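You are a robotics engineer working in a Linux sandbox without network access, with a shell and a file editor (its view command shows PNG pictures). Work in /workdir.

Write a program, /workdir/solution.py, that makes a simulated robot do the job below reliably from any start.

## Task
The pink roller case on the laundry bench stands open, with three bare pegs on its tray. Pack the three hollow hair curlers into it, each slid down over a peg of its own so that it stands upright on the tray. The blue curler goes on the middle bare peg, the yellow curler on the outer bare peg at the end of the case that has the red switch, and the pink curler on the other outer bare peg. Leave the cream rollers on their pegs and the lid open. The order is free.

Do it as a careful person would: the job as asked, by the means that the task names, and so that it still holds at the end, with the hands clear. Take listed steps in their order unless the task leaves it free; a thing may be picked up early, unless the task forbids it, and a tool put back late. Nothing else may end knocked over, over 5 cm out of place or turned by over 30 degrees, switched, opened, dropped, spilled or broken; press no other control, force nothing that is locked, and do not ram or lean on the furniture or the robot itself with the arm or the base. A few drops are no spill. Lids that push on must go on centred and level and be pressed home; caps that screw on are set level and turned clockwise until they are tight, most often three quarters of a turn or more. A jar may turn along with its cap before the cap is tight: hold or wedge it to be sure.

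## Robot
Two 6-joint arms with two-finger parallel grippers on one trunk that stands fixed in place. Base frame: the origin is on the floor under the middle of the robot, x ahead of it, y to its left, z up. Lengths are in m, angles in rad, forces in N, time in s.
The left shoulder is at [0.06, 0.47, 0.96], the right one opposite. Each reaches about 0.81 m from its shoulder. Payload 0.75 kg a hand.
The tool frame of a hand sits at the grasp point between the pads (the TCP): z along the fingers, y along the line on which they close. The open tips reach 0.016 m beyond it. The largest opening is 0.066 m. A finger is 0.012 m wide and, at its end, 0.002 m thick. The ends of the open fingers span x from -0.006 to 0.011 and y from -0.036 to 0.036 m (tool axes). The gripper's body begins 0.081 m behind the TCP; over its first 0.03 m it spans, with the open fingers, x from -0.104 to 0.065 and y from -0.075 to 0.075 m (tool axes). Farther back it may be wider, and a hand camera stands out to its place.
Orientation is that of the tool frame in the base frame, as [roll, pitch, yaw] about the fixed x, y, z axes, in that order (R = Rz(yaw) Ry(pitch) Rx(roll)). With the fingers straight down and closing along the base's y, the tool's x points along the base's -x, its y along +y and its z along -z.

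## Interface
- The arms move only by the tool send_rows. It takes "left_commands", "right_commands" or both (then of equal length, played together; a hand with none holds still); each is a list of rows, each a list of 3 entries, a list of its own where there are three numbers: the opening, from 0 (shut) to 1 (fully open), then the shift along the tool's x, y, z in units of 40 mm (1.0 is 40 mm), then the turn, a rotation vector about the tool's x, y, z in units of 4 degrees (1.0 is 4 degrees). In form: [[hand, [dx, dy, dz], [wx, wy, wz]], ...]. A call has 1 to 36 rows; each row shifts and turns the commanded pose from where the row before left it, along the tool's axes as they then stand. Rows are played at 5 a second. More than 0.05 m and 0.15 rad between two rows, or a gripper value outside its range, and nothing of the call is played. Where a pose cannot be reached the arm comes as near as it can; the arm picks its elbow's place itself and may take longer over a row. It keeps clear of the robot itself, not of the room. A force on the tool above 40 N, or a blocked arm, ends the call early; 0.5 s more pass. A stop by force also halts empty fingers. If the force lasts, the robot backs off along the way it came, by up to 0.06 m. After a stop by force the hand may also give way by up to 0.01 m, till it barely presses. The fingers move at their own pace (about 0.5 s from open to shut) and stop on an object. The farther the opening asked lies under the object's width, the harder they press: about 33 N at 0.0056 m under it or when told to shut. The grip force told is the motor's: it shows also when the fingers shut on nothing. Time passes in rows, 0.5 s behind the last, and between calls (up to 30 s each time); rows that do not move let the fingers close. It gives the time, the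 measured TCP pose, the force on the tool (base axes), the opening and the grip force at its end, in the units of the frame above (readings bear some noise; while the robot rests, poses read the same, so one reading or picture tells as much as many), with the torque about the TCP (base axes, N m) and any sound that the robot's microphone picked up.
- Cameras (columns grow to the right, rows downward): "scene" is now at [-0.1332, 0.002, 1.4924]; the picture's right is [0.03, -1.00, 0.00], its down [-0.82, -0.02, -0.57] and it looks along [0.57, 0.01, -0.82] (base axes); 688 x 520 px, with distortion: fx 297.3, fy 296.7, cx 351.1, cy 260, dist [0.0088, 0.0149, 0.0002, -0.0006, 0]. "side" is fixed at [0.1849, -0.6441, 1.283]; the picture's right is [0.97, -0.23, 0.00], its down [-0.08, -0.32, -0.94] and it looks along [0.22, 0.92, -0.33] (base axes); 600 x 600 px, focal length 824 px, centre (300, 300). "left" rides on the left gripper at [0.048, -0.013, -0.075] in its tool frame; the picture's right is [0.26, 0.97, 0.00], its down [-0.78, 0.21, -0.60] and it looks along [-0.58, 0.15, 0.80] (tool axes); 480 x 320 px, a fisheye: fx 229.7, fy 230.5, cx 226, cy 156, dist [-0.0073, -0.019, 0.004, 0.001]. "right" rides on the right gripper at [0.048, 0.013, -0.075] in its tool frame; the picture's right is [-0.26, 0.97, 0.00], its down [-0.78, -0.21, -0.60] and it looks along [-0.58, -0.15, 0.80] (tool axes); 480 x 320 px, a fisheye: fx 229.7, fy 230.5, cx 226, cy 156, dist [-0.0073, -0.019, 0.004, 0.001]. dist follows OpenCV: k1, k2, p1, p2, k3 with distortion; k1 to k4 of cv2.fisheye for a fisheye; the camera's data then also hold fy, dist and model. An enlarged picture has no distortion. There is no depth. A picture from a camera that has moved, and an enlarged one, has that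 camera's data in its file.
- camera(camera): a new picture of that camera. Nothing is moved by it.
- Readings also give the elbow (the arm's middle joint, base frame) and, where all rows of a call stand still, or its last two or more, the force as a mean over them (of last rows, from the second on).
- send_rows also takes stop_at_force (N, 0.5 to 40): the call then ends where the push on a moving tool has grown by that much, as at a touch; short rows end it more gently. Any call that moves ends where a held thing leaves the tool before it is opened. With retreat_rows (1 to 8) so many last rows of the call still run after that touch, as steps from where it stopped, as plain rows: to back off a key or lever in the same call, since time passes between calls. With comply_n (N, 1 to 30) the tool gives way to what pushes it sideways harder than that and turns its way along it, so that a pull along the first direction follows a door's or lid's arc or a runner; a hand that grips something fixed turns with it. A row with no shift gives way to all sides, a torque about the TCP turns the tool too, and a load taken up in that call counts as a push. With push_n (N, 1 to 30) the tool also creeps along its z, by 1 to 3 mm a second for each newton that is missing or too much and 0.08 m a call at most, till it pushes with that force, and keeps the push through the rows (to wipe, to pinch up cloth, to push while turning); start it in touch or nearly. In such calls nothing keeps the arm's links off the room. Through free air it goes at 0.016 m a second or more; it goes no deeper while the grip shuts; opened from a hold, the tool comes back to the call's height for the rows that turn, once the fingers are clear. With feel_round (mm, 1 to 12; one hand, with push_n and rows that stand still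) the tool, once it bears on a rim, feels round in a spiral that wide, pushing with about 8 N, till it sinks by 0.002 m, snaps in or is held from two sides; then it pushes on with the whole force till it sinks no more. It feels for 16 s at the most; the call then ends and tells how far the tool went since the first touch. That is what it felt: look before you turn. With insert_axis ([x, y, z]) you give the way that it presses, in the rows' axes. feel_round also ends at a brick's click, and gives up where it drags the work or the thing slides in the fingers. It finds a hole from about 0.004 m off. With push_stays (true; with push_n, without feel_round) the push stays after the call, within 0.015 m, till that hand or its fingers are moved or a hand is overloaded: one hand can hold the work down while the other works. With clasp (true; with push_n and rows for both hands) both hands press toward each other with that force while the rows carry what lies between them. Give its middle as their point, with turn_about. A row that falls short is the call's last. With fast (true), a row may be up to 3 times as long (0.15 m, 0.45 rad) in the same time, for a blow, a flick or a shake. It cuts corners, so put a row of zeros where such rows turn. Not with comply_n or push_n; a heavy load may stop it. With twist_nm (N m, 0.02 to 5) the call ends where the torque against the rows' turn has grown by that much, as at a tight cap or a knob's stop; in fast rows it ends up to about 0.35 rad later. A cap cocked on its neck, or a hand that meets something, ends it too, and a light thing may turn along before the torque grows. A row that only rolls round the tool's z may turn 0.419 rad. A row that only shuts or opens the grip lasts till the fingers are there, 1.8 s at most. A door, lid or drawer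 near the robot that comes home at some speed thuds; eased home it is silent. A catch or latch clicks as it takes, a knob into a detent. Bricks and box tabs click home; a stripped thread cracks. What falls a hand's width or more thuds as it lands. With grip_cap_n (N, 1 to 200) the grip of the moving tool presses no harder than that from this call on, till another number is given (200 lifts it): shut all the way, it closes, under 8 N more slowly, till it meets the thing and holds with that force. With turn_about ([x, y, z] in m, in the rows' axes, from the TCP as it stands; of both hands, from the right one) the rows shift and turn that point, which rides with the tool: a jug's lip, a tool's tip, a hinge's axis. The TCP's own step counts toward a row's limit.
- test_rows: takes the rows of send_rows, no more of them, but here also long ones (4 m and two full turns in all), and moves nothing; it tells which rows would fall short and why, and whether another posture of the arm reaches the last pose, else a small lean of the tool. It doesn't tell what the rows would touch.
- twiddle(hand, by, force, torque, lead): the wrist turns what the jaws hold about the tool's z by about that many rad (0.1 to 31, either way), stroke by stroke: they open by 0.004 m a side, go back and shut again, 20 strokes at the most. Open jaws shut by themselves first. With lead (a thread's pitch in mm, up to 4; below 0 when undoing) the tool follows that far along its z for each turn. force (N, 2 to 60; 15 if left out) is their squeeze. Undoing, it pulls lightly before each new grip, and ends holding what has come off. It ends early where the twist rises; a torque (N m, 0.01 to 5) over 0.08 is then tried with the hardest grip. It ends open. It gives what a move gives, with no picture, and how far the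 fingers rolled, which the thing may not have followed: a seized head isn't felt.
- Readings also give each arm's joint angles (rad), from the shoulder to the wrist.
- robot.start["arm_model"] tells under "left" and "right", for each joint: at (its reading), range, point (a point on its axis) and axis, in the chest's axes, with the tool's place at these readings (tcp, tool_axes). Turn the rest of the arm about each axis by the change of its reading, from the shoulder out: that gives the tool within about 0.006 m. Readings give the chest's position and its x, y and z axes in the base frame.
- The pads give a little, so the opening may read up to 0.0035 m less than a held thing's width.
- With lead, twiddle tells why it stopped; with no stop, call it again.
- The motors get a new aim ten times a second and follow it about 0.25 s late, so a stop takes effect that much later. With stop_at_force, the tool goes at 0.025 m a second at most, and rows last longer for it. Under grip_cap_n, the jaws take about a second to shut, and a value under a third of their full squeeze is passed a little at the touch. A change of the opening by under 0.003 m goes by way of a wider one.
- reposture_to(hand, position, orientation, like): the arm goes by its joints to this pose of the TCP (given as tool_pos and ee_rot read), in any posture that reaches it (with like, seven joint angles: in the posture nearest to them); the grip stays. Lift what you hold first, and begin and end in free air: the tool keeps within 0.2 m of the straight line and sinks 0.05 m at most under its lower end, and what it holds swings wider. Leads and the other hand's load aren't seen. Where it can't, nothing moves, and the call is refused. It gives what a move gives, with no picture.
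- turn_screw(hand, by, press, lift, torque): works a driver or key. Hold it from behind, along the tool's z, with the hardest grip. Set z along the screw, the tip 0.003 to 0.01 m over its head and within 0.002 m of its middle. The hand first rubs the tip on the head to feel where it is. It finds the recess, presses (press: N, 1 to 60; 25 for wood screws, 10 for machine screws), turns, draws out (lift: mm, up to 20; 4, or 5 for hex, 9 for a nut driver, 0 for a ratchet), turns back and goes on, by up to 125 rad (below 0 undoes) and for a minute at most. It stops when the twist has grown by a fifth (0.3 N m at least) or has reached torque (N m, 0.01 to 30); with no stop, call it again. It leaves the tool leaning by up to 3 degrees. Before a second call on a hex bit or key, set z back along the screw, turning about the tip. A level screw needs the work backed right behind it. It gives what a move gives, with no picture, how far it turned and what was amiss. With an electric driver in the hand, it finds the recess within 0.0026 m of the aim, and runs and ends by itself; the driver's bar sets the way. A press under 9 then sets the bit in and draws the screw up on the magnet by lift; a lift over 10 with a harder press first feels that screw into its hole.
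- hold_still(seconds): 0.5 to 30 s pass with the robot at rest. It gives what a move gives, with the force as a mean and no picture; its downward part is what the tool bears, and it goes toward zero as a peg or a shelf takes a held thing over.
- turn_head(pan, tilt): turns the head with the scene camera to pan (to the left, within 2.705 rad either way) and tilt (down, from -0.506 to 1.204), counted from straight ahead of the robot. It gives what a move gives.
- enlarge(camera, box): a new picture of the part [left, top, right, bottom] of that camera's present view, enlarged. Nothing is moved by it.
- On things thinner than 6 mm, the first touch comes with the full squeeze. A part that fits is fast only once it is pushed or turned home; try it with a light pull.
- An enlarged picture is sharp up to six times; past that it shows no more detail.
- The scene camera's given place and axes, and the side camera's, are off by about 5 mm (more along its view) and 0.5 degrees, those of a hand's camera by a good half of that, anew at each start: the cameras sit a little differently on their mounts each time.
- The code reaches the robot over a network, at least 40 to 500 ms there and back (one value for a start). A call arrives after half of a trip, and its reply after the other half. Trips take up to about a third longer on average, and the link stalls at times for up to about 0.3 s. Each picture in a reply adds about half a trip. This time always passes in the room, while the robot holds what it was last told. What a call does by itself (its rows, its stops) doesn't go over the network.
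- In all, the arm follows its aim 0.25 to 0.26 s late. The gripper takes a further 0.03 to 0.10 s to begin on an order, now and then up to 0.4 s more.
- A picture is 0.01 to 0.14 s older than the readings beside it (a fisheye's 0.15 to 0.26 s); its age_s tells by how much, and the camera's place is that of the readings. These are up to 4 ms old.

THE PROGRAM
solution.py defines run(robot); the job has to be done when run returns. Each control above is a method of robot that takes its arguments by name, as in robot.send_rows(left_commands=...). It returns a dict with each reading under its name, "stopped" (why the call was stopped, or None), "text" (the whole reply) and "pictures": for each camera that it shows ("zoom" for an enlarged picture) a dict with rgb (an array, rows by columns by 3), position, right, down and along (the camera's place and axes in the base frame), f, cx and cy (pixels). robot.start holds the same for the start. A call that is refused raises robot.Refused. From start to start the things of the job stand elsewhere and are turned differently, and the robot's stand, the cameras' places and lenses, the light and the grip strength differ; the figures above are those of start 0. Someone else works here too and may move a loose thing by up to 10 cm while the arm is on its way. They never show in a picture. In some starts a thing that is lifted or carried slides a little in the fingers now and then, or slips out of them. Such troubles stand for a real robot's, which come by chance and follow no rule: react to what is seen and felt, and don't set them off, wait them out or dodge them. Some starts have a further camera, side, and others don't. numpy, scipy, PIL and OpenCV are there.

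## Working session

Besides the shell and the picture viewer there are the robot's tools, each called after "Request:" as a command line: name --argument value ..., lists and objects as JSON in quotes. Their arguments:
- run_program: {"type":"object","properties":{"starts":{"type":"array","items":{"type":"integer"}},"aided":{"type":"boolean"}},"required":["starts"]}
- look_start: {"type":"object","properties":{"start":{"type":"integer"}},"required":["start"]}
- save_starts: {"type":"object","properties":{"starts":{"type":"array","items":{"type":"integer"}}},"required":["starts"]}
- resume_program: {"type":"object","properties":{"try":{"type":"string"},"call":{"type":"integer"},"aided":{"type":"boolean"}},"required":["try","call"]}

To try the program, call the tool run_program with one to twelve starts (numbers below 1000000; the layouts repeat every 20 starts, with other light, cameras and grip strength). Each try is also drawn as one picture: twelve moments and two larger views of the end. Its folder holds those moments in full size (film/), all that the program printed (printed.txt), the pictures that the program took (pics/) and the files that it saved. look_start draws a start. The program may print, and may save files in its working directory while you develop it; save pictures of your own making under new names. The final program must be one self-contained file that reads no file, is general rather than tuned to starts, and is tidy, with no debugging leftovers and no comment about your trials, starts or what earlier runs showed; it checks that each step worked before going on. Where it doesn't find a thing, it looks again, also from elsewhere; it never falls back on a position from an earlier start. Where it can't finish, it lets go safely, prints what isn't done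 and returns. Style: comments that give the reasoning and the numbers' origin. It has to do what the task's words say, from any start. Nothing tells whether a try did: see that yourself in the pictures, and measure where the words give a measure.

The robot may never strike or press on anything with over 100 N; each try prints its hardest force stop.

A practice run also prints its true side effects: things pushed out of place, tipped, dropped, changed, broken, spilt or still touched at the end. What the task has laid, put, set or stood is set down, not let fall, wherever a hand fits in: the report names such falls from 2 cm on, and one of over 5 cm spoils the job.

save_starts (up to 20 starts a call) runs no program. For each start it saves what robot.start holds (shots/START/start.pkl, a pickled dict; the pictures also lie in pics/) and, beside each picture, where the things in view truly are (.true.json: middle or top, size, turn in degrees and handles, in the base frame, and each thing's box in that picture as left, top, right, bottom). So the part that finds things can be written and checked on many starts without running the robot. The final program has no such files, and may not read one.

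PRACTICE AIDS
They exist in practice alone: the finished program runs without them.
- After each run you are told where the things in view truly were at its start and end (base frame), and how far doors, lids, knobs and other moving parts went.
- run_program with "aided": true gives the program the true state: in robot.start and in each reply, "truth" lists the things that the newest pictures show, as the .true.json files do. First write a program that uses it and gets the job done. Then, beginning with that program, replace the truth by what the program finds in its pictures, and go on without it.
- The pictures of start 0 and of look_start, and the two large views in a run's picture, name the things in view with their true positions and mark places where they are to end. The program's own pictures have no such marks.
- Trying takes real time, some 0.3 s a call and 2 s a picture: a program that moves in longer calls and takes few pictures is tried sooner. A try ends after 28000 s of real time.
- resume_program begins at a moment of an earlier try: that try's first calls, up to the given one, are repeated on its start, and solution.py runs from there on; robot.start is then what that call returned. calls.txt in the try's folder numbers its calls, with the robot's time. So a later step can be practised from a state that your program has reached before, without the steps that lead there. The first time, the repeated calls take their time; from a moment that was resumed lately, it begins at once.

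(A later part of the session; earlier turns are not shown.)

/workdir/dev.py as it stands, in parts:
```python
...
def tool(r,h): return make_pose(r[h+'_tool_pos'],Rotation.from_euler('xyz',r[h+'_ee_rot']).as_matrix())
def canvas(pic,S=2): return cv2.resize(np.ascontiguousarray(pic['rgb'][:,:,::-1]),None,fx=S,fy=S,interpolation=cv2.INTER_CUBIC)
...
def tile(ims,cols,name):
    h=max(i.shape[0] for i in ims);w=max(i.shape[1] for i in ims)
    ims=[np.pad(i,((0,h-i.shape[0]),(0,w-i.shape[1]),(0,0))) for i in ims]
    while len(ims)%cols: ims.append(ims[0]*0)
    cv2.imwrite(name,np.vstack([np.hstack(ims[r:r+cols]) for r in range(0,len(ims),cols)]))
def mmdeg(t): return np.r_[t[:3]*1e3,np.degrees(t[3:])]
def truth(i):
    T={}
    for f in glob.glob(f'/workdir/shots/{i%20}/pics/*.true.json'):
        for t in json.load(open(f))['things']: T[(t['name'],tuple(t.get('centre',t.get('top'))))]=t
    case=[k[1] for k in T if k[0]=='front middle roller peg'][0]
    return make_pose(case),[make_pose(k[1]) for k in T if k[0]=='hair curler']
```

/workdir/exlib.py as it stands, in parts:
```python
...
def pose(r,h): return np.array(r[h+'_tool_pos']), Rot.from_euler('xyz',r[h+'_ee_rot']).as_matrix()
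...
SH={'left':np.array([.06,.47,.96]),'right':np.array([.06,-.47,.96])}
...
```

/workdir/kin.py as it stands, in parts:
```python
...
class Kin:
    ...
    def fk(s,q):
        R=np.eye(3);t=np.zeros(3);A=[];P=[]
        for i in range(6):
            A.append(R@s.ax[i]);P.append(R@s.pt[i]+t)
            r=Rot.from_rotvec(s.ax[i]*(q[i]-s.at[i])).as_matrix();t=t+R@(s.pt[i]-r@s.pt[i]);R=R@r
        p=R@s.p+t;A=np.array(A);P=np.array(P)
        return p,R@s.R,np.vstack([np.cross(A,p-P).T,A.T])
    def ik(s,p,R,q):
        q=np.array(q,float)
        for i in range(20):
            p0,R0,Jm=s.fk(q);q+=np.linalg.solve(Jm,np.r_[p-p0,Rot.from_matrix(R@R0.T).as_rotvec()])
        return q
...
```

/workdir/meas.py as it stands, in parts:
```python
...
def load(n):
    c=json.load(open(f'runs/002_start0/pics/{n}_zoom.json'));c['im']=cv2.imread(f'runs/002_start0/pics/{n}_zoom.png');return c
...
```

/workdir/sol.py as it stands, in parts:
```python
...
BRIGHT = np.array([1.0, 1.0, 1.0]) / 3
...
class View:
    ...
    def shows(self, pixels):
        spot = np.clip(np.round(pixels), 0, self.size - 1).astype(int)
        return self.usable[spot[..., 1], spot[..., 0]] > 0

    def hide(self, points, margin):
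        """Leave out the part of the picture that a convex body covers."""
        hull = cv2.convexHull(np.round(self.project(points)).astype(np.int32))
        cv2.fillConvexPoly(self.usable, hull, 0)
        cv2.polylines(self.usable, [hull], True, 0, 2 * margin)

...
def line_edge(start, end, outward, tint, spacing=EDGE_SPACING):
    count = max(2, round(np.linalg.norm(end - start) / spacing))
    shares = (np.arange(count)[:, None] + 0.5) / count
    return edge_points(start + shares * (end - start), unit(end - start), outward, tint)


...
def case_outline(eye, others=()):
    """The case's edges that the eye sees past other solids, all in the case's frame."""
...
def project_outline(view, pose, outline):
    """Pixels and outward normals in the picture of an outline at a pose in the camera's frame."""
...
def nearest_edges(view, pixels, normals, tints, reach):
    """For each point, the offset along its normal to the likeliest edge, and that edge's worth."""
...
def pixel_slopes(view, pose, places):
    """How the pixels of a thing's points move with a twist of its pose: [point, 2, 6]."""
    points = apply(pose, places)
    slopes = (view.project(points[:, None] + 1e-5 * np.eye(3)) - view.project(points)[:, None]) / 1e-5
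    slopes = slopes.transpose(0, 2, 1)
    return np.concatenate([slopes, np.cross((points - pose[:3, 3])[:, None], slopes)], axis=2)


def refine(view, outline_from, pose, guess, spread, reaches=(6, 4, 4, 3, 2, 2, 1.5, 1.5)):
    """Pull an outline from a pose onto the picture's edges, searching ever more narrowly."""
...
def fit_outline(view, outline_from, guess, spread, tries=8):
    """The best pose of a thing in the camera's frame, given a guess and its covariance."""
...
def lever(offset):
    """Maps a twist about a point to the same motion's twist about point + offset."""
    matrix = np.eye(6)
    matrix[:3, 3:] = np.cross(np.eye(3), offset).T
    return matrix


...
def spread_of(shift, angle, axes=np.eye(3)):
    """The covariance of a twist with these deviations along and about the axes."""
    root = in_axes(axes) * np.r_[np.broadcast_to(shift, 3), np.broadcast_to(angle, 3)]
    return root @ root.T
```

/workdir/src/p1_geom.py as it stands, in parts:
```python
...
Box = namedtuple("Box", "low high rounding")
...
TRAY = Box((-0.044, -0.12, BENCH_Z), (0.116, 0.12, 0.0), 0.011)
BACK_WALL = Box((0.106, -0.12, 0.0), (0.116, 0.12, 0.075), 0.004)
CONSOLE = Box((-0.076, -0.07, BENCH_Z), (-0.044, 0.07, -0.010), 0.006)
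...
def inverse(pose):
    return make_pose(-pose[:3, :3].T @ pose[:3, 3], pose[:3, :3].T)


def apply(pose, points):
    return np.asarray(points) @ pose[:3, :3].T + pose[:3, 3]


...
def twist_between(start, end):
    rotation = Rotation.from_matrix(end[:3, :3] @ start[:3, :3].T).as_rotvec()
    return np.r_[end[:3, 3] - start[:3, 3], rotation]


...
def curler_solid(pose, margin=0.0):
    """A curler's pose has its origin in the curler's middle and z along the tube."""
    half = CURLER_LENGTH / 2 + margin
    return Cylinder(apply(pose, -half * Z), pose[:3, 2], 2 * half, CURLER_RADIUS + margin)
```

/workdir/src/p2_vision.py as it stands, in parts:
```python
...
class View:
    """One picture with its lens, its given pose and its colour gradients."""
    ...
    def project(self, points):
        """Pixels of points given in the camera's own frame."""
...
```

View /workdir/v/a.png

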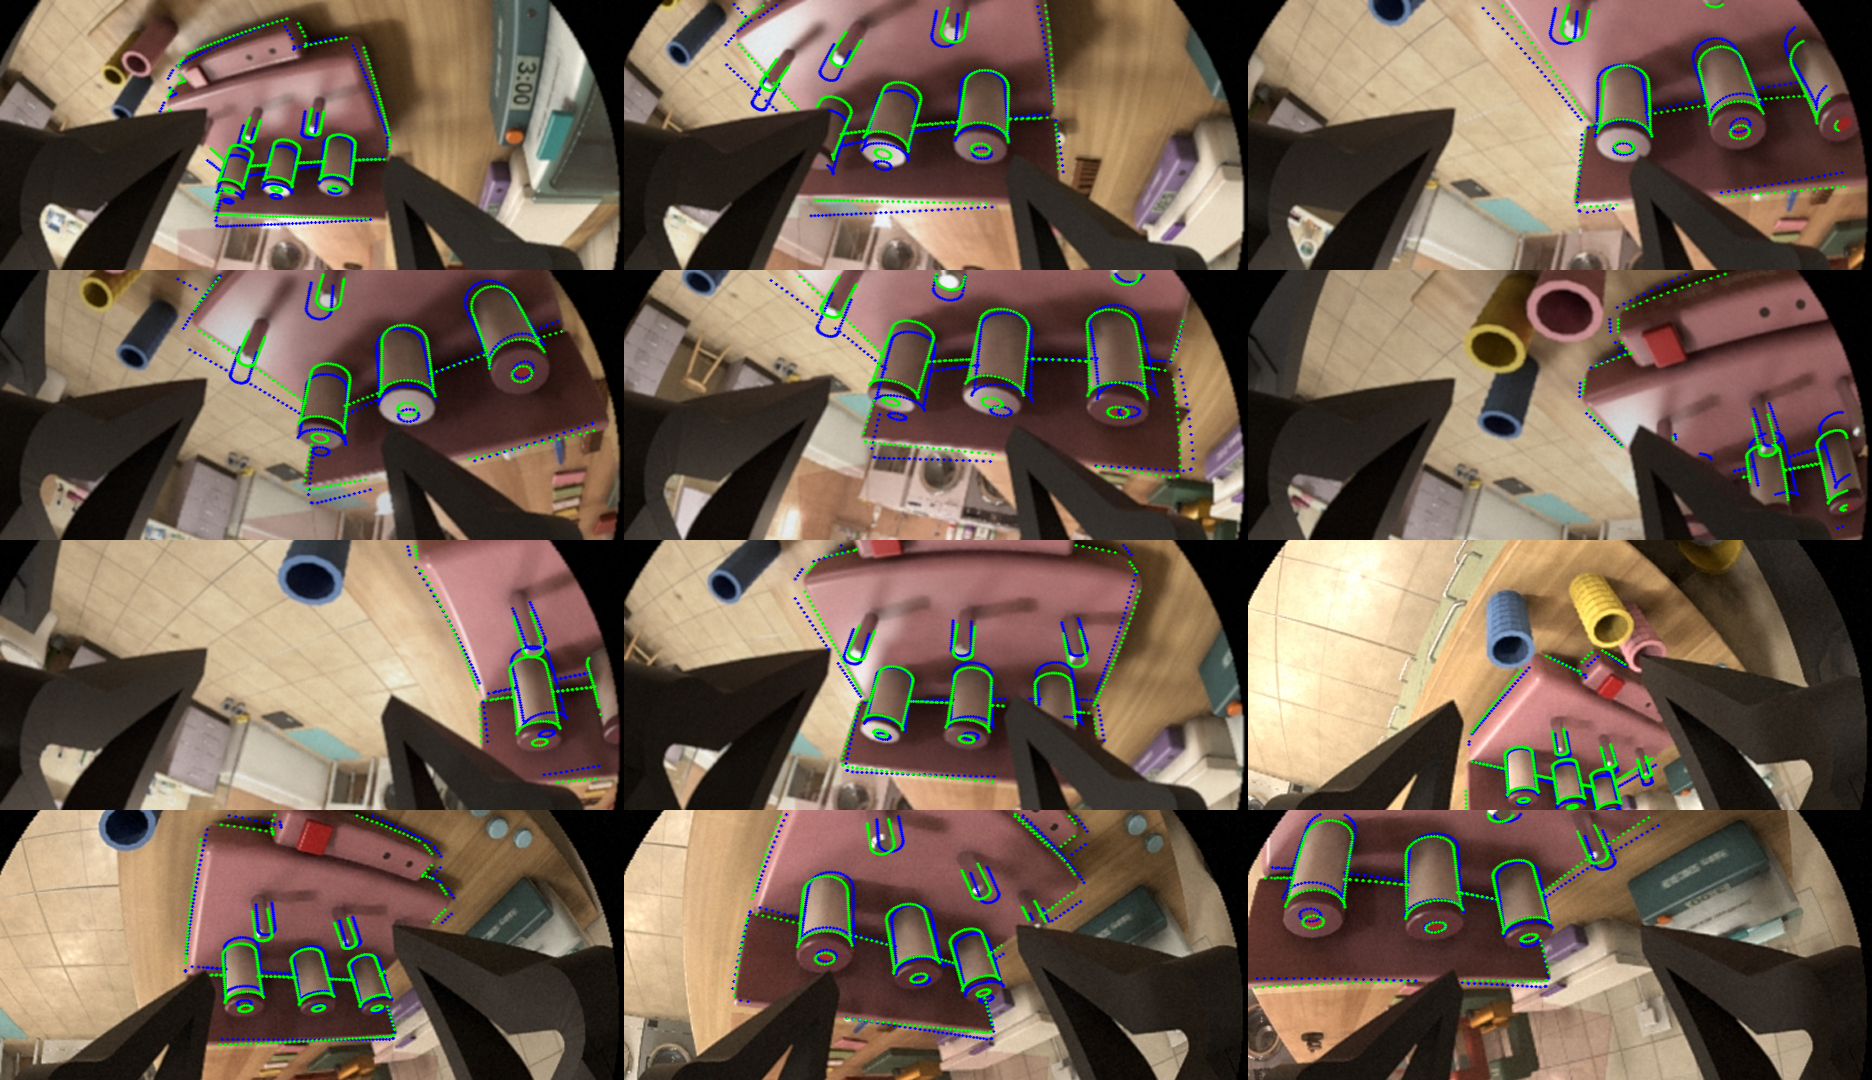

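```bash
cd /workdir; cat > t2.py <<'EOF'
from kin import *
L=pickle.load(open('runs/003_start0/log.pkl','rb'));st=L[0][3];K={h:Kin(st,h) for h in SH}
np.set_printoptions(suppress=True,linewidth=200,precision=1,formatter={'float':lambda v:'%6.1f'%v})
last={h:np.array(st[h+'_joint angles'])[J] for h in SH}
D=np.diag([-1.,1,-1])
for k,h,c,r in L:
    if k!='move':continue
    q=np.array(r[h+'_joint angles'])[J];p,R=pose(r,h);pf,Rf,Jm=K[h].fk(q)
    p0,R0=pose(st,h);C=D@R0.T;c=(p0+C@(c[0]-p0),C@c[1])
    qc=K[h].ik(*c,q);tau=-Jm.T@np.r_[r[h+'_ft_force'],r[h+'_moment']]
    print(h[0],'dq',np.clip((q-last[h])*1e3,-99,99)[:5],'cmd-meas',(qc-q)*1e3,'tau/kp',tau/[43,265,227,10.4,37,10.4]*1e3,'elb %.2f'%q[2]);last[h]=q
EOF
python3 t2.py
```

```text
l dq [ -99.0  -99.0   99.0    5.0   99.0] cmd-meas [ -10.6  -18.3   17.7   -4.7   -9.0   -8.1] tau/kp [   1.3    2.0   17.7   -4.3   66.8   -0.7] elb 1.71
r dq [ -61.0   99.0  -99.0  -99.0   99.0] cmd-meas [  -0.6    5.7    0.5   -2.0   -8.4    6.6] tau/kp [   4.9   -7.6  -25.9  -31.2  -95.6    5.0] elb 1.02
r dq [   0.0    7.0   -8.0   -2.0    6.0] cmd-meas [  -0.4   -1.4    8.7   -1.0  -14.0   -0.3] tau/kp [   4.4   -7.2  -26.0  -20.4  -98.7   -5.4] elb 1.01
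r dq [   0.0    0.0   -2.0   -4.0    1.0] cmd-meas [  -0.4   -1.4   10.7    3.0  -15.0    3.7] tau/kp [   7.0   -2.8  -13.6  -11.8  -56.4    0.6] elb 1.01
r dq [ -99.0  -99.0   99.0   99.0  -99.0] cmd-meas [  -1.2  -25.2   23.3    1.4  -20.1    7.9] tau/kp [  -6.1    0.4   19.9   -7.2   65.7    1.7] elb 1.66
l dq [  99.0   99.0   99.0   -7.0  -99.0] cmd-meas [  -1.1    4.7   17.1    3.7  -22.9   -8.9] tau/kp [  10.7    8.0   11.5    6.1   14.4   -6.7] elb 1.92
l dq [ -47.0   99.0  -99.0    5.0  -91.0] cmd-meas [  -5.6    6.4   -6.2   -0.4  -14.1    1.4] tau/kp [  -9.8   -3.9  -20.9  -11.0  -80.3    2.5] elb 1.82
l dq [  -4.0   99.0  -99.0    2.0   61.0] cmd-meas [  -2.5    8.9   -7.3   -2.4   -7.6    2.5] tau/kp [ -17.0   -4.1  -22.7  -27.7  -79.5   -3.7] elb 1.53
l dq [  96.0   99.0  -99.0   -5.0   86.0] cmd-meas [   1.6   -0.1    3.5    1.1  -18.5   -1.8] tau/kp [  10.1   -6.5  -25.7   18.9  -97.8    2.0] elb 1.29
l dq [  87.0   99.0  -99.0   -2.0   99.0] cmd-meas [  -0.8   -6.7    7.6    2.0  -16.2   -2.5] tau/kp [   3.3   -2.5  -15.3    2.5  -83.4    0.1] elb 0.96
l dq [ -83.0  -99.0   99.0    5.0  -99.0] cmd-meas [  -2.4  -30.1    1.5   -1.9  -11.5    2.2] tau/kp [ -12.5    2.0   24.5   -7.9  102.3    3.6] elb 1.29
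l dq [  69.0    0.0  -28.0  -99.0   59.0] cmd-meas [   1.6   -3.2  -12.8   -6.3   -2.9    4.5] tau/kp [  21.5   -9.2  -21.9  -25.5  -74.1   -3.8] elb 1.27
l dq [ -99.0   -2.0   -7.0   99.0    5.0] cmd-meas [  -1.4   -1.5   -5.0    1.8   -8.6   -1.3] tau/kp [ -28.6   -7.4  -22.6   17.8  -84.6    4.3] elb 1.26
l dq [  72.0   99.0  -99.0  -99.0   99.0] cmd-meas [  -0.5   -0.3    1.2    3.4   -9.3    0.2] tau/kp [   5.3  -12.6  -29.9   -0.3 -131.5    2.3] elb 0.90
l dq [   2.0  -99.0   99.0   -5.0  -99.0] cmd-meas [  -2.2  -28.8    7.7    7.5  -17.9   -8.3] tau/kp [  -1.3   -2.5   18.9    4.7   66.0    5.7] elb 1.58
l dq [   0.0   85.0  -99.0    5.0   99.0] cmd-meas [  -2.4    6.9   -7.5    3.1   -7.5   -2.8] tau/kp [  -5.2   -7.1  -24.8   -4.3  -90.8    1.8] elb 1.30
l dq [  99.0  -21.0   99.0    0.0  -85.0] cmd-meas [   1.7  -35.1   14.9   -0.4  -23.1    1.8] tau/kp [  -4.0    1.0   23.6  -13.1   92.2   -4.1] elb 1.45
l dq [  21.0   99.0  -99.0   -7.0   42.0] cmd-meas [  -2.0   -0.4   -2.6    6.6   -9.4   -5.7] tau/kp [   4.2   -8.9  -28.0    0.7 -114.7   -0.8] elb 1.04
l dq [ -99.0  -99.0   99.0  -99.0   78.0] cmd-meas [  -2.7  -35.7   18.3   -1.9  -10.6    1.7] tau/kp [ -23.9    1.4   23.2    7.8  107.7   -1.9] elb 1.42
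l dq [  -2.0   -2.0    2.0    0.0    4.0] cmd-meas [  -4.3  -29.4   10.1    0.4  -13.6   -3.1] tau/kp [ -15.5   -5.6    4.5  -14.5   43.3   -2.5] elb 1.42
l dq [  -5.0    0.0    0.0    0.0    0.0] cmd-meas [  -2.9  -25.1    3.7    2.6  -12.6   -4.8] tau/kp [ -11.8   -4.4    4.3   -5.8   31.5   -1.3] elb 1.42
l dq [  -6.0    0.0   -5.0    3.0    0.0] cmd-meas [  -4.1  -16.3   -4.1    4.1  -10.4   -5.2] tau/kp [  -6.4  -11.2  -18.0  -41.0  -45.1    3.9] elb 1.41
l dq [   9.0   -2.0   12.0   -5.0    0.0] cmd-meas [   1.3  -31.7    9.3    0.1  -14.6   -0.3] tau/kp [   4.8    0.7   23.0   44.2   94.3   -3.6] elb 1.42
l dq [  16.0  -19.0   25.0   -9.0   -2.0] cmd-meas [  -0.0  -29.7    8.9    0.1  -16.2   -2.0] tau/kp [  -9.6    1.0   22.3   24.2   89.8   -4.4] elb 1.45
l dq [ -11.0    0.0   -6.0    5.0    0.0] cmd-meas [  -3.7  -12.7   -9.7    4.1  -12.6   -7.3] tau/kp [  -7.9   -8.7  -15.3  -35.3  -48.7    4.7] elb 1.44
l dq [ -12.0   -9.0   16.0    4.0  -11.0] cmd-meas [  -3.6  -24.9    4.9    4.9  -13.6   -6.3] tau/kp [ -18.8   -0.5   20.7   21.5   87.0    0.1] elb 1.46
l dq [   7.0    0.0  -17.0    0.0    6.0] cmd-meas [   1.3   -3.7   -8.7    0.1   -7.6   -0.3] tau/kp [  15.9   -8.9  -19.7  -33.2  -57.7   -4.6] elb 1.44
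l dq [  11.0   13.0  -35.0   -4.0   14.0] cmd-meas [   1.8    4.9   -5.3   -0.3   -9.1    1.0] tau/kp [  25.1   -7.3  -25.2  -30.6  -88.7   -3.9] elb 1.41
l dq [  -4.0    1.0   15.0    0.0   -4.0] cmd-meas [  -5.7  -17.7   11.3    4.1  -17.6   -7.3] tau/kp [ -28.3    5.0   17.9    9.5   61.4    5.4] elb 1.42
l dq [  -2.0    0.0   -3.0    4.0   14.0] cmd-meas [  -3.7  -20.7   -8.1    4.2   -6.9   -5.8] tau/kp [  -4.1  -14.5  -17.2  -42.3  -31.5    0.1] elb 1.42
l dq [   0.0   -1.0    5.0    0.0  -14.0] cmd-meas [  -3.7  -16.7    9.3    0.1  -17.6   -0.3] tau/kp [ -16.9    6.7   20.9   13.9   69.6   -4.1] elb 1.42
l dq [  -1.0    0.0   19.0   -4.0  -24.0] cmd-meas [  -2.7  -13.1   11.9   -0.2  -18.0    0.4] tau/kp [ -13.0    6.6   18.6   16.7   58.9   -1.8] elb 1.44
l dq [   0.0    0.0   -7.0    0.0   17.0] cmd-meas [  -2.7  -16.7   -2.7    4.1  -10.6   -7.3] tau/kp [   2.2  -11.8  -18.5  -34.8  -44.0    1.5] elb 1.44
l dq [ -99.0  -99.0   99.0   99.0   99.0] cmd-meas [   5.7  -18.3   14.6   -2.0   -6.0    7.3] tau/kp [  -0.4    1.1   17.7    5.2   73.4   -0.7] elb 1.75
r dq [  99.0   99.0  -99.0   -2.0  -99.0] cmd-meas [   1.0    3.6    1.5   -0.2  -21.2   -3.3] tau/kp [   8.4   -5.8  -26.6   20.9 -110.7   -0.8] elb 1.50
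r dq [  99.0   99.0  -99.0  -99.0  -33.0] cmd-meas [   2.4    1.4    2.1   -5.4  -13.8    6.4] tau/kp [  27.2   -9.6  -29.9  -28.4 -121.3    0.2] elb 1.11
r dq [ -99.0   99.0  -99.0   99.0   99.0] cmd-meas [  -4.3  -13.6   27.8    0.6  -25.8   -2.6] tau/kp [ -12.1  -19.5  -36.8   -8.3 -180.5   -3.3] elb 0.64
r dq [  62.0   65.0  -14.0   -4.0  -99.0] cmd-meas [  -1.2  -11.0   23.2    3.4  -33.8   -2.3] tau/kp [   1.5  -11.2  -29.4   -5.6 -163.9   -1.0] elb 0.63
r dq [  84.0  -99.0   99.0    5.0    5.0] cmd-meas [   2.3  -41.9   26.1   -2.2  -20.2    9.4] tau/kp [  17.7   -0.7   24.6   13.6  124.2   -0.9] elb 1.25
```

```bash
cd /workdir; cat > t3.py <<'EOF'
from dev import *
ims=[]
for i,h in [(5,'right'),(5,'left')]:
    s=pickle.load(open(f'shots/{i}/start.pkl','rb'));pic=s['pictures'][h];v=View(pic);M=inverse(v.pose)@tool(s,h)
    print(h,inverse(M)[:3].round(4).tolist())
    S=4;im=(255*(canvas(pic,S)/255.)**.5).astype(np.uint8)
    for sg in (1,-1):
        for P,col in [([(-.026,.039,-.05),(-.003,.033,.016),(.007,.033,.016),(.016,.037,-.028),(.028,.039,-.05)],(0,255,0)),([(.007,.035,.016),(.016,.055,-.028),(.028,.062,-.05)],(0,0,255))]:
            px=v.project(apply(M,np.array(P)*[1,sg,1]));cv2.polylines(im,[np.round((px+.5)*S).astype(np.int32)],False,col,1,cv2.LINE_AA)
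    ims.append(im[60*S:230*S,20*S:440*S])
tile(ims,1,'v/a.png')
EOF
python3 t3.py
```

```text
right [[-0.2569, -0.7748, -0.5776, 0.0477], [0.9664, -0.2065, -0.1528, 0.0126], [-0.0009, -0.5975, 0.8019, -0.0737]]
left [[0.2547, -0.7749, -0.5785, 0.0474], [0.967, 0.2041, 0.1524, -0.0128], [-0.0, -0.5983, 0.8013, -0.0739]]
```

View /workdir/v/a.png

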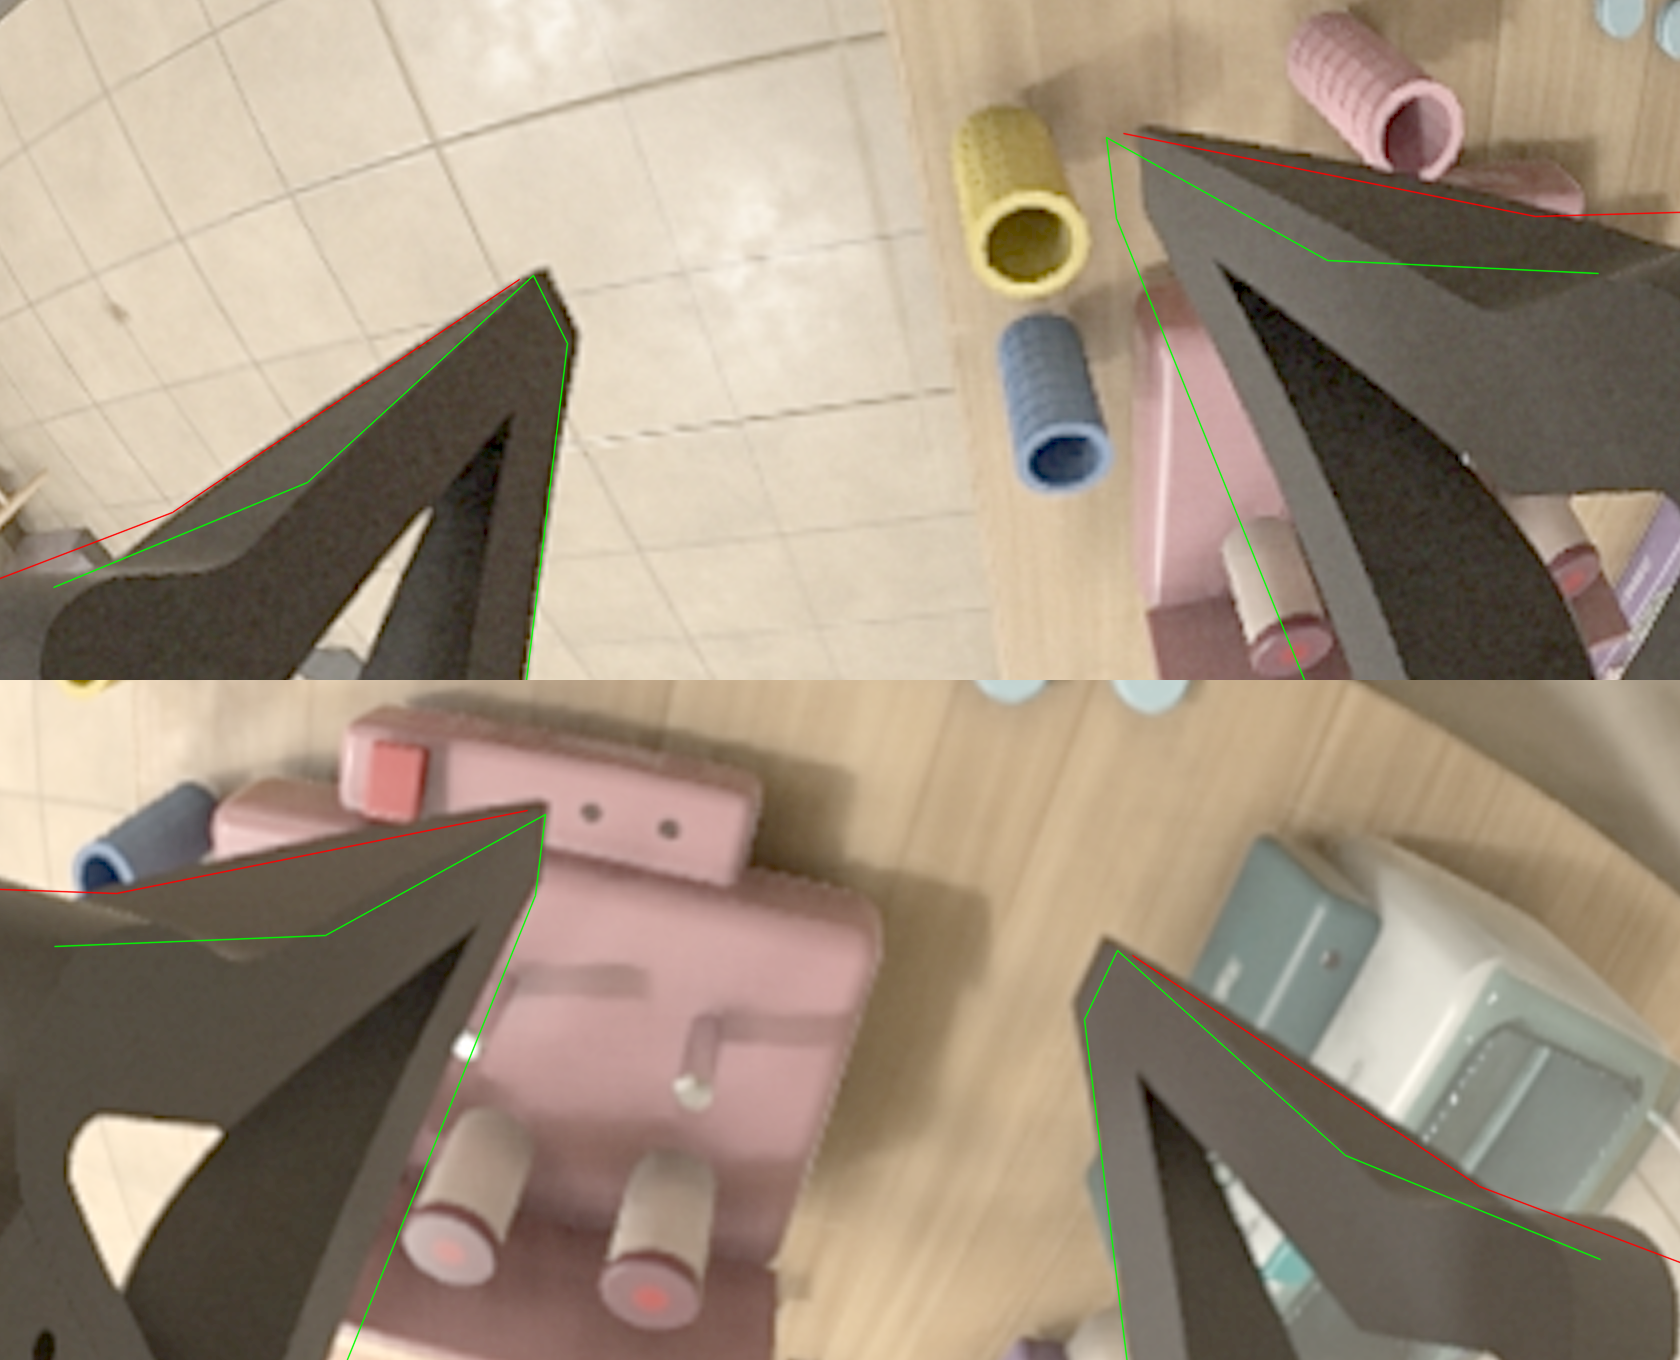

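```bash
cd /workdir; cat > t4.py <<'EOF'
from dev import *
import sol
def bundle(items,make,p,sp,iters=4):
    p=np.array(p,float);p0=p.copy()
    poses=[fit_outline(v,lambda e:make(p,e,x),g,S,10).pose for v,g,S,x in items]
    for it in range(iters):
        H=np.diag(1/np.array(sp)**2);b=H@(p0-p);ms=[]
        for k,(v,g,S,x) in enumerate(items):
            f=refine(v,lambda e:make(p,e,x),poses[k],g,S,(4,3,2,1.5));poses[k]=f.pose;ms.append(f.matched/max(f.shown,1))
            if f.shown<40: continue
            eye=inverse(f.pose)[:3,3];o=make(p,eye,x);px,n=project_outline(v,f.pose,o)
            off,w=nearest_edges(v,px,n,o[:,3],3);w=w*v.shows(px)/(1+(off/1.5)**2)/1.5**2
            Jx=np.einsum('nd,ndk->nk',n,pixel_slopes(v,f.pose,o[:,0]));Jp=[]
            for j in range(len(p)):
                o2=make(p+1e-7*np.eye(len(p))[j],eye,x)
                if len(o2)!=len(o): break
                Jp.append(((v.project(apply(f.pose,o2[:,0]))-px)*n).sum(1)/1e-7)
            else:
                Jp=np.array(Jp).T;A=np.linalg.inv(Jx.T@(w[:,None]*Jx)+np.linalg.inv(S));B=Jp.T@(w[:,None]*Jx)
                H+=Jp.T@(w[:,None]*Jp)-B@A@B.T;b+=Jp.T@(w*off)-B@A@(Jx.T@(w*off)+np.linalg.solve(S,twist_between(f.pose,g)))
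        p+=np.linalg.solve(H,b);print(p*1e3,'match %.3f'%np.mean(ms))
    print('sd',np.sqrt(np.diag(np.linalg.inv(H)))*1e3)
    return p,poses,ms
def fing(p,e,x):
    E=[]
    for s in(1,-1):
        m=np.array([1,s,1]);a=np.array([p[0],p[1],-.025])*m;b=np.array([p[2],.033,.016])*m;c=np.array([p[3],.033,.016])*m;d=np.array([p[3],p[4],.016])*m;f=np.array([p[5],p[6],-.025])*m
        E+=[line_edge(a,b,-X,-BRIGHT,.0015),line_edge(b,c,Z,-BRIGHT,.001),line_edge(d,f,X+s*Y,-BRIGHT,.0015)]
    return np.vstack(E)
if __name__=='__main__':
  items=[]
  for i in range(20):
    s=pickle.load(open(f'shots/{i}/start.pkl','rb'))
    for h in('left','right'):
        v=View(s['pictures'][h]);M=inverse(v.pose)@tool(s,h);A=lever(M[:3,3]);items.append((v,M,A@spread_of(.002,.004)@A.T,None))
  p,poses,ms=bundle(items,fing,[-.017,.037,-.003,.007,.035,.016,.053],[.003]*7)
  D=np.array([mmdeg(twist_between(inverse(it[1]),inverse(q))) for it,q in zip(items,poses)])
  print(D.mean(0),D.std(0),abs(D).max(0),np.round(ms,2).tolist())
EOF
python3 t4.py
sed -i 's/BACK_WALL = Box((0.106, -0.12, 0.0)/BACK_WALL = Box((0.106, -0.12, -0.01)/' src/p1_geom.py
cat > t5.py <<'EOF'
from t4 import *
def fingers(op):
    for s in(1,-1):
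        yield np.array([[x,s*(op/2+y),z] for z,xs,ys in [(.016,(-.004,.009),(0,.003)),(-.05,(-.03,.022),(.005,.03)),(-.07,(-.02,.02),(.005,.03))] for x in xs for y in ys])
items=[];meta=[]
def add(pic,T,case,cur):
    v=View(pic);M=inverse(v.pose)@T
    for f in fingers(.066): v.hide(apply(M,f),8)
    g=inverse(v.pose)@case;A=lever(g[:3,3]-M[:3,3]);items.append((v,g,A@spread_of(.008,.05)@A.T,[curler_solid(inverse(case)@c,.003) for c in cur]));meta.append((T,M,case))
for i in range(20):
    s=pickle.load(open(f'shots/{i}/start.pkl','rb'))
    for h in('left','right'): add(s['pictures'][h],tool(s,h),*truth(i))
L=pickle.load(open('runs/003_start0/log.pkl','rb'));n=0
for k,h,c,r in L:
    if k=='move': last=r
    if k=='cam':
        n+=1
        if not 14<n<29: add(r['pictures'][h],tool(last,h),*truth(0))
for n in ('007','010'):
    pic=json.load(open(f'runs/002_start0/pics/{n}_zoom.json'));pic['rgb']=cv2.imread(f'runs/002_start0/pics/{n}_zoom.png')[:,:,::-1];v=View(pic);case,cur=truth(0)
    for k in range(4): items.append((v,inverse(v.pose)@case,spread_of(.01,.01),[curler_solid(inverse(case)@c,.003) for c in cur]))
def mk(p,e,x):
    sol.TRAY=Box((p[0],-p[1],p[2]),(.116,p[1],0),p[3]);sol.BACK_WALL=Box((.106,-p[4],-.01),(.116,p[4],p[5]),.004);sol.CONSOLE=Box((p[6],-p[7],p[8]),(-.044,p[7],-.01),p[9])
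    sol.ROLLER_RADIUS,sol.CAP_BOTTOM,sol.PEG_HEIGHT,sol.PEG_RADIUS,sol.DOT_RADIUS=p[10:]
    return case_outline(e,x)
p,poses,ms=bundle(items,mk,[-.0441,.1201,-.0401,.0111,.1201,.0751,-.0761,.0701,-.0401,.0061,.016,.0511,.0401,.0058,.0058],[.003]*15)
for (T,M,case),q,m in list(zip(meta,poses,ms))[:40]: print(mmdeg(twist_between(T,case@inverse(q)@M)),'%.2f'%m)
EOF
python3 t5.py
```

```text
[ -16.1   37.0   -1.6    7.6   36.7   16.2   53.7] match 0.822
[ -16.1   37.0   -1.5    7.6   36.7   16.2   53.6] match 0.876
[ -16.1   37.0   -1.5    7.6   36.7   16.2   53.6] match 0.877
[ -16.1   37.0   -1.5    7.6   36.7   16.2   53.6] match 0.877
sd [   0.5    0.2    0.3    0.4    0.7    0.4    0.8]
[  -0.0   -0.1   -0.8   -0.0   -0.0    0.0] [   1.9    1.9    3.2    0.1    0.1    0.1] [   3.9    4.8    8.0    0.3    0.1    0.3] [0.9, 0.85, 0.87, 0.85, 0.87, 0.86, 0.83, 0.9, 0.9, 0.88, 0.87, 0.88, 0.9, 0.88, 0.88, 0.88, 0.87, 0.89, 0.84, 0.91, 0.88, 0.87, 0.82, 0.87, 0.81, 0.88, 0.87, 0.88, 0.83, 0.87, 0.86, 0.89, 0.94, 0.94, 0.89, 0.89, 0.88, 0.88, 0.87, 0.94]
[ -43.5  119.7  -40.8   10.4  119.5   74.0  -75.7   70.3  -41.4    6.8   16.3   51.3   39.8    5.6    5.8] match 0.645
[ -43.3  119.7  -41.0   10.3  119.4   73.8  -75.6   70.2  -41.3    6.3   16.3   51.3   39.8    5.6    5.8] match 0.672
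[ -43.2  119.7  -41.1   10.2  119.4   73.7  -75.5   70.2  -41.5    6.2   16.3   51.3   39.8    5.6    5.8] match 0.673
[ -43.2  119.7  -41.2   10.3  119.4   73.7  -75.5   70.1  -41.5    6.2   16.3   51.3   39.8    5.6    5.8] match 0.674
sd [   0.2    0.1    0.4    0.3    0.1    0.1    0.4    0.3    0.6    1.2    0.0    0.1    0.1    0.0    0.0]
[  -5.1   -3.3    2.5   -2.5    1.4    2.4] 0.66
[  -0.1   -0.2   -1.8    2.2    1.7   -1.2] 0.78
[  -8.0   -6.0   -4.2   -2.5   -2.1    1.4] 0.57
[   2.6   -1.2   -2.2    0.2    0.8   -1.4] 0.68
[  -0.5   -0.4   -2.4   -0.2   -1.5   -1.5] 0.68
[  -1.5   -1.8   -2.1   -0.7    1.8    1.5] 0.77
[  -4.2   -3.0    4.8   -1.3   -0.6    0.7] 0.72
[  -0.3   -5.1   -5.3    1.6    1.8   -4.1] 0.74
[  -8.2   -3.9    2.1   -4.6    1.9    3.3] 0.70
[  -7.7    3.6    2.7    1.8   -0.9    1.4] 0.78
[  -3.6   -0.7    4.2   -1.3    1.1    0.1] 0.68
[   2.1   -0.3   -2.1   -2.3   -2.2    1.7] 0.76
[  -0.4    3.8   -0.5    0.9    0.3   -1.5] 0.67
[  -0.3    0.2   -0.7   -0.1   -1.2    0.6] 0.75
[   1.5    2.0   -4.4    0.9    0.4    0.5] 0.72
[  -2.1   -3.5   -1.9   -1.0    1.1   -3.6] 0.68
[  -2.1    4.4    1.7    1.3    1.0   -4.4] 0.65
[ -10.4    4.9    3.0    3.6    0.2    0.8] 0.71
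[  -9.2   -7.9    2.4   -2.1   -2.4   -1.6] 0.69
[  -0.8   -3.2   -1.9    0.8    1.5   -5.2] 0.77
[  -4.3    1.9    2.2    0.3    1.8   -0.7] 0.69
[  -3.4    0.6    3.3   -0.1   -3.0    0.0] 0.76
[  -8.2    2.2   -7.5   -4.6    4.3    1.8] 0.62
[  -1.6    2.4   -1.7   -1.5   -4.1   -0.1] 0.72
[  -2.5    1.0    1.4    1.6   -2.6    0.7] 0.67
[  -6.7    2.4    1.8    3.1    1.0   -0.6] 0.76
[  -1.3   -1.9   -0.3   -0.7    0.9    2.4] 0.69
[  -3.4   -6.5    0.8   -0.6   -0.1   -1.0] 0.78
[   0.9   -7.5   -4.9   -2.0   -1.4   -0.3] 0.63
[   2.2   -4.4   -0.8   -2.5   -0.8   -4.2] 0.63
[  -3.3   -2.1    4.4    0.1   -1.9    1.2] 0.71
[  -0.2   -1.6    2.1   -1.0   -2.9   -0.1] 0.71
[  -5.5   -5.6   -1.7   -0.9   -1.1   -3.4] 0.63
[   0.1   -0.3   -0.7   -0.0   -1.2   -0.4] 0.70
[   1.1   -4.2   -4.8    1.4   -4.8    0.0] 0.62
[   0.1   -6.0   -2.9   -0.4    0.8   -2.7] 0.63
[  -1.3    3.5   -5.8   -0.7    1.7   -0.5] 0.65
[  -7.0    0.8    1.6    1.8    1.3    2.3] 0.79
[  -1.9    5.0    0.9    0.3    2.3    4.7] 0.73
[ -10.2    5.3    2.6    4.6    0.5    1.1] 0.67
```

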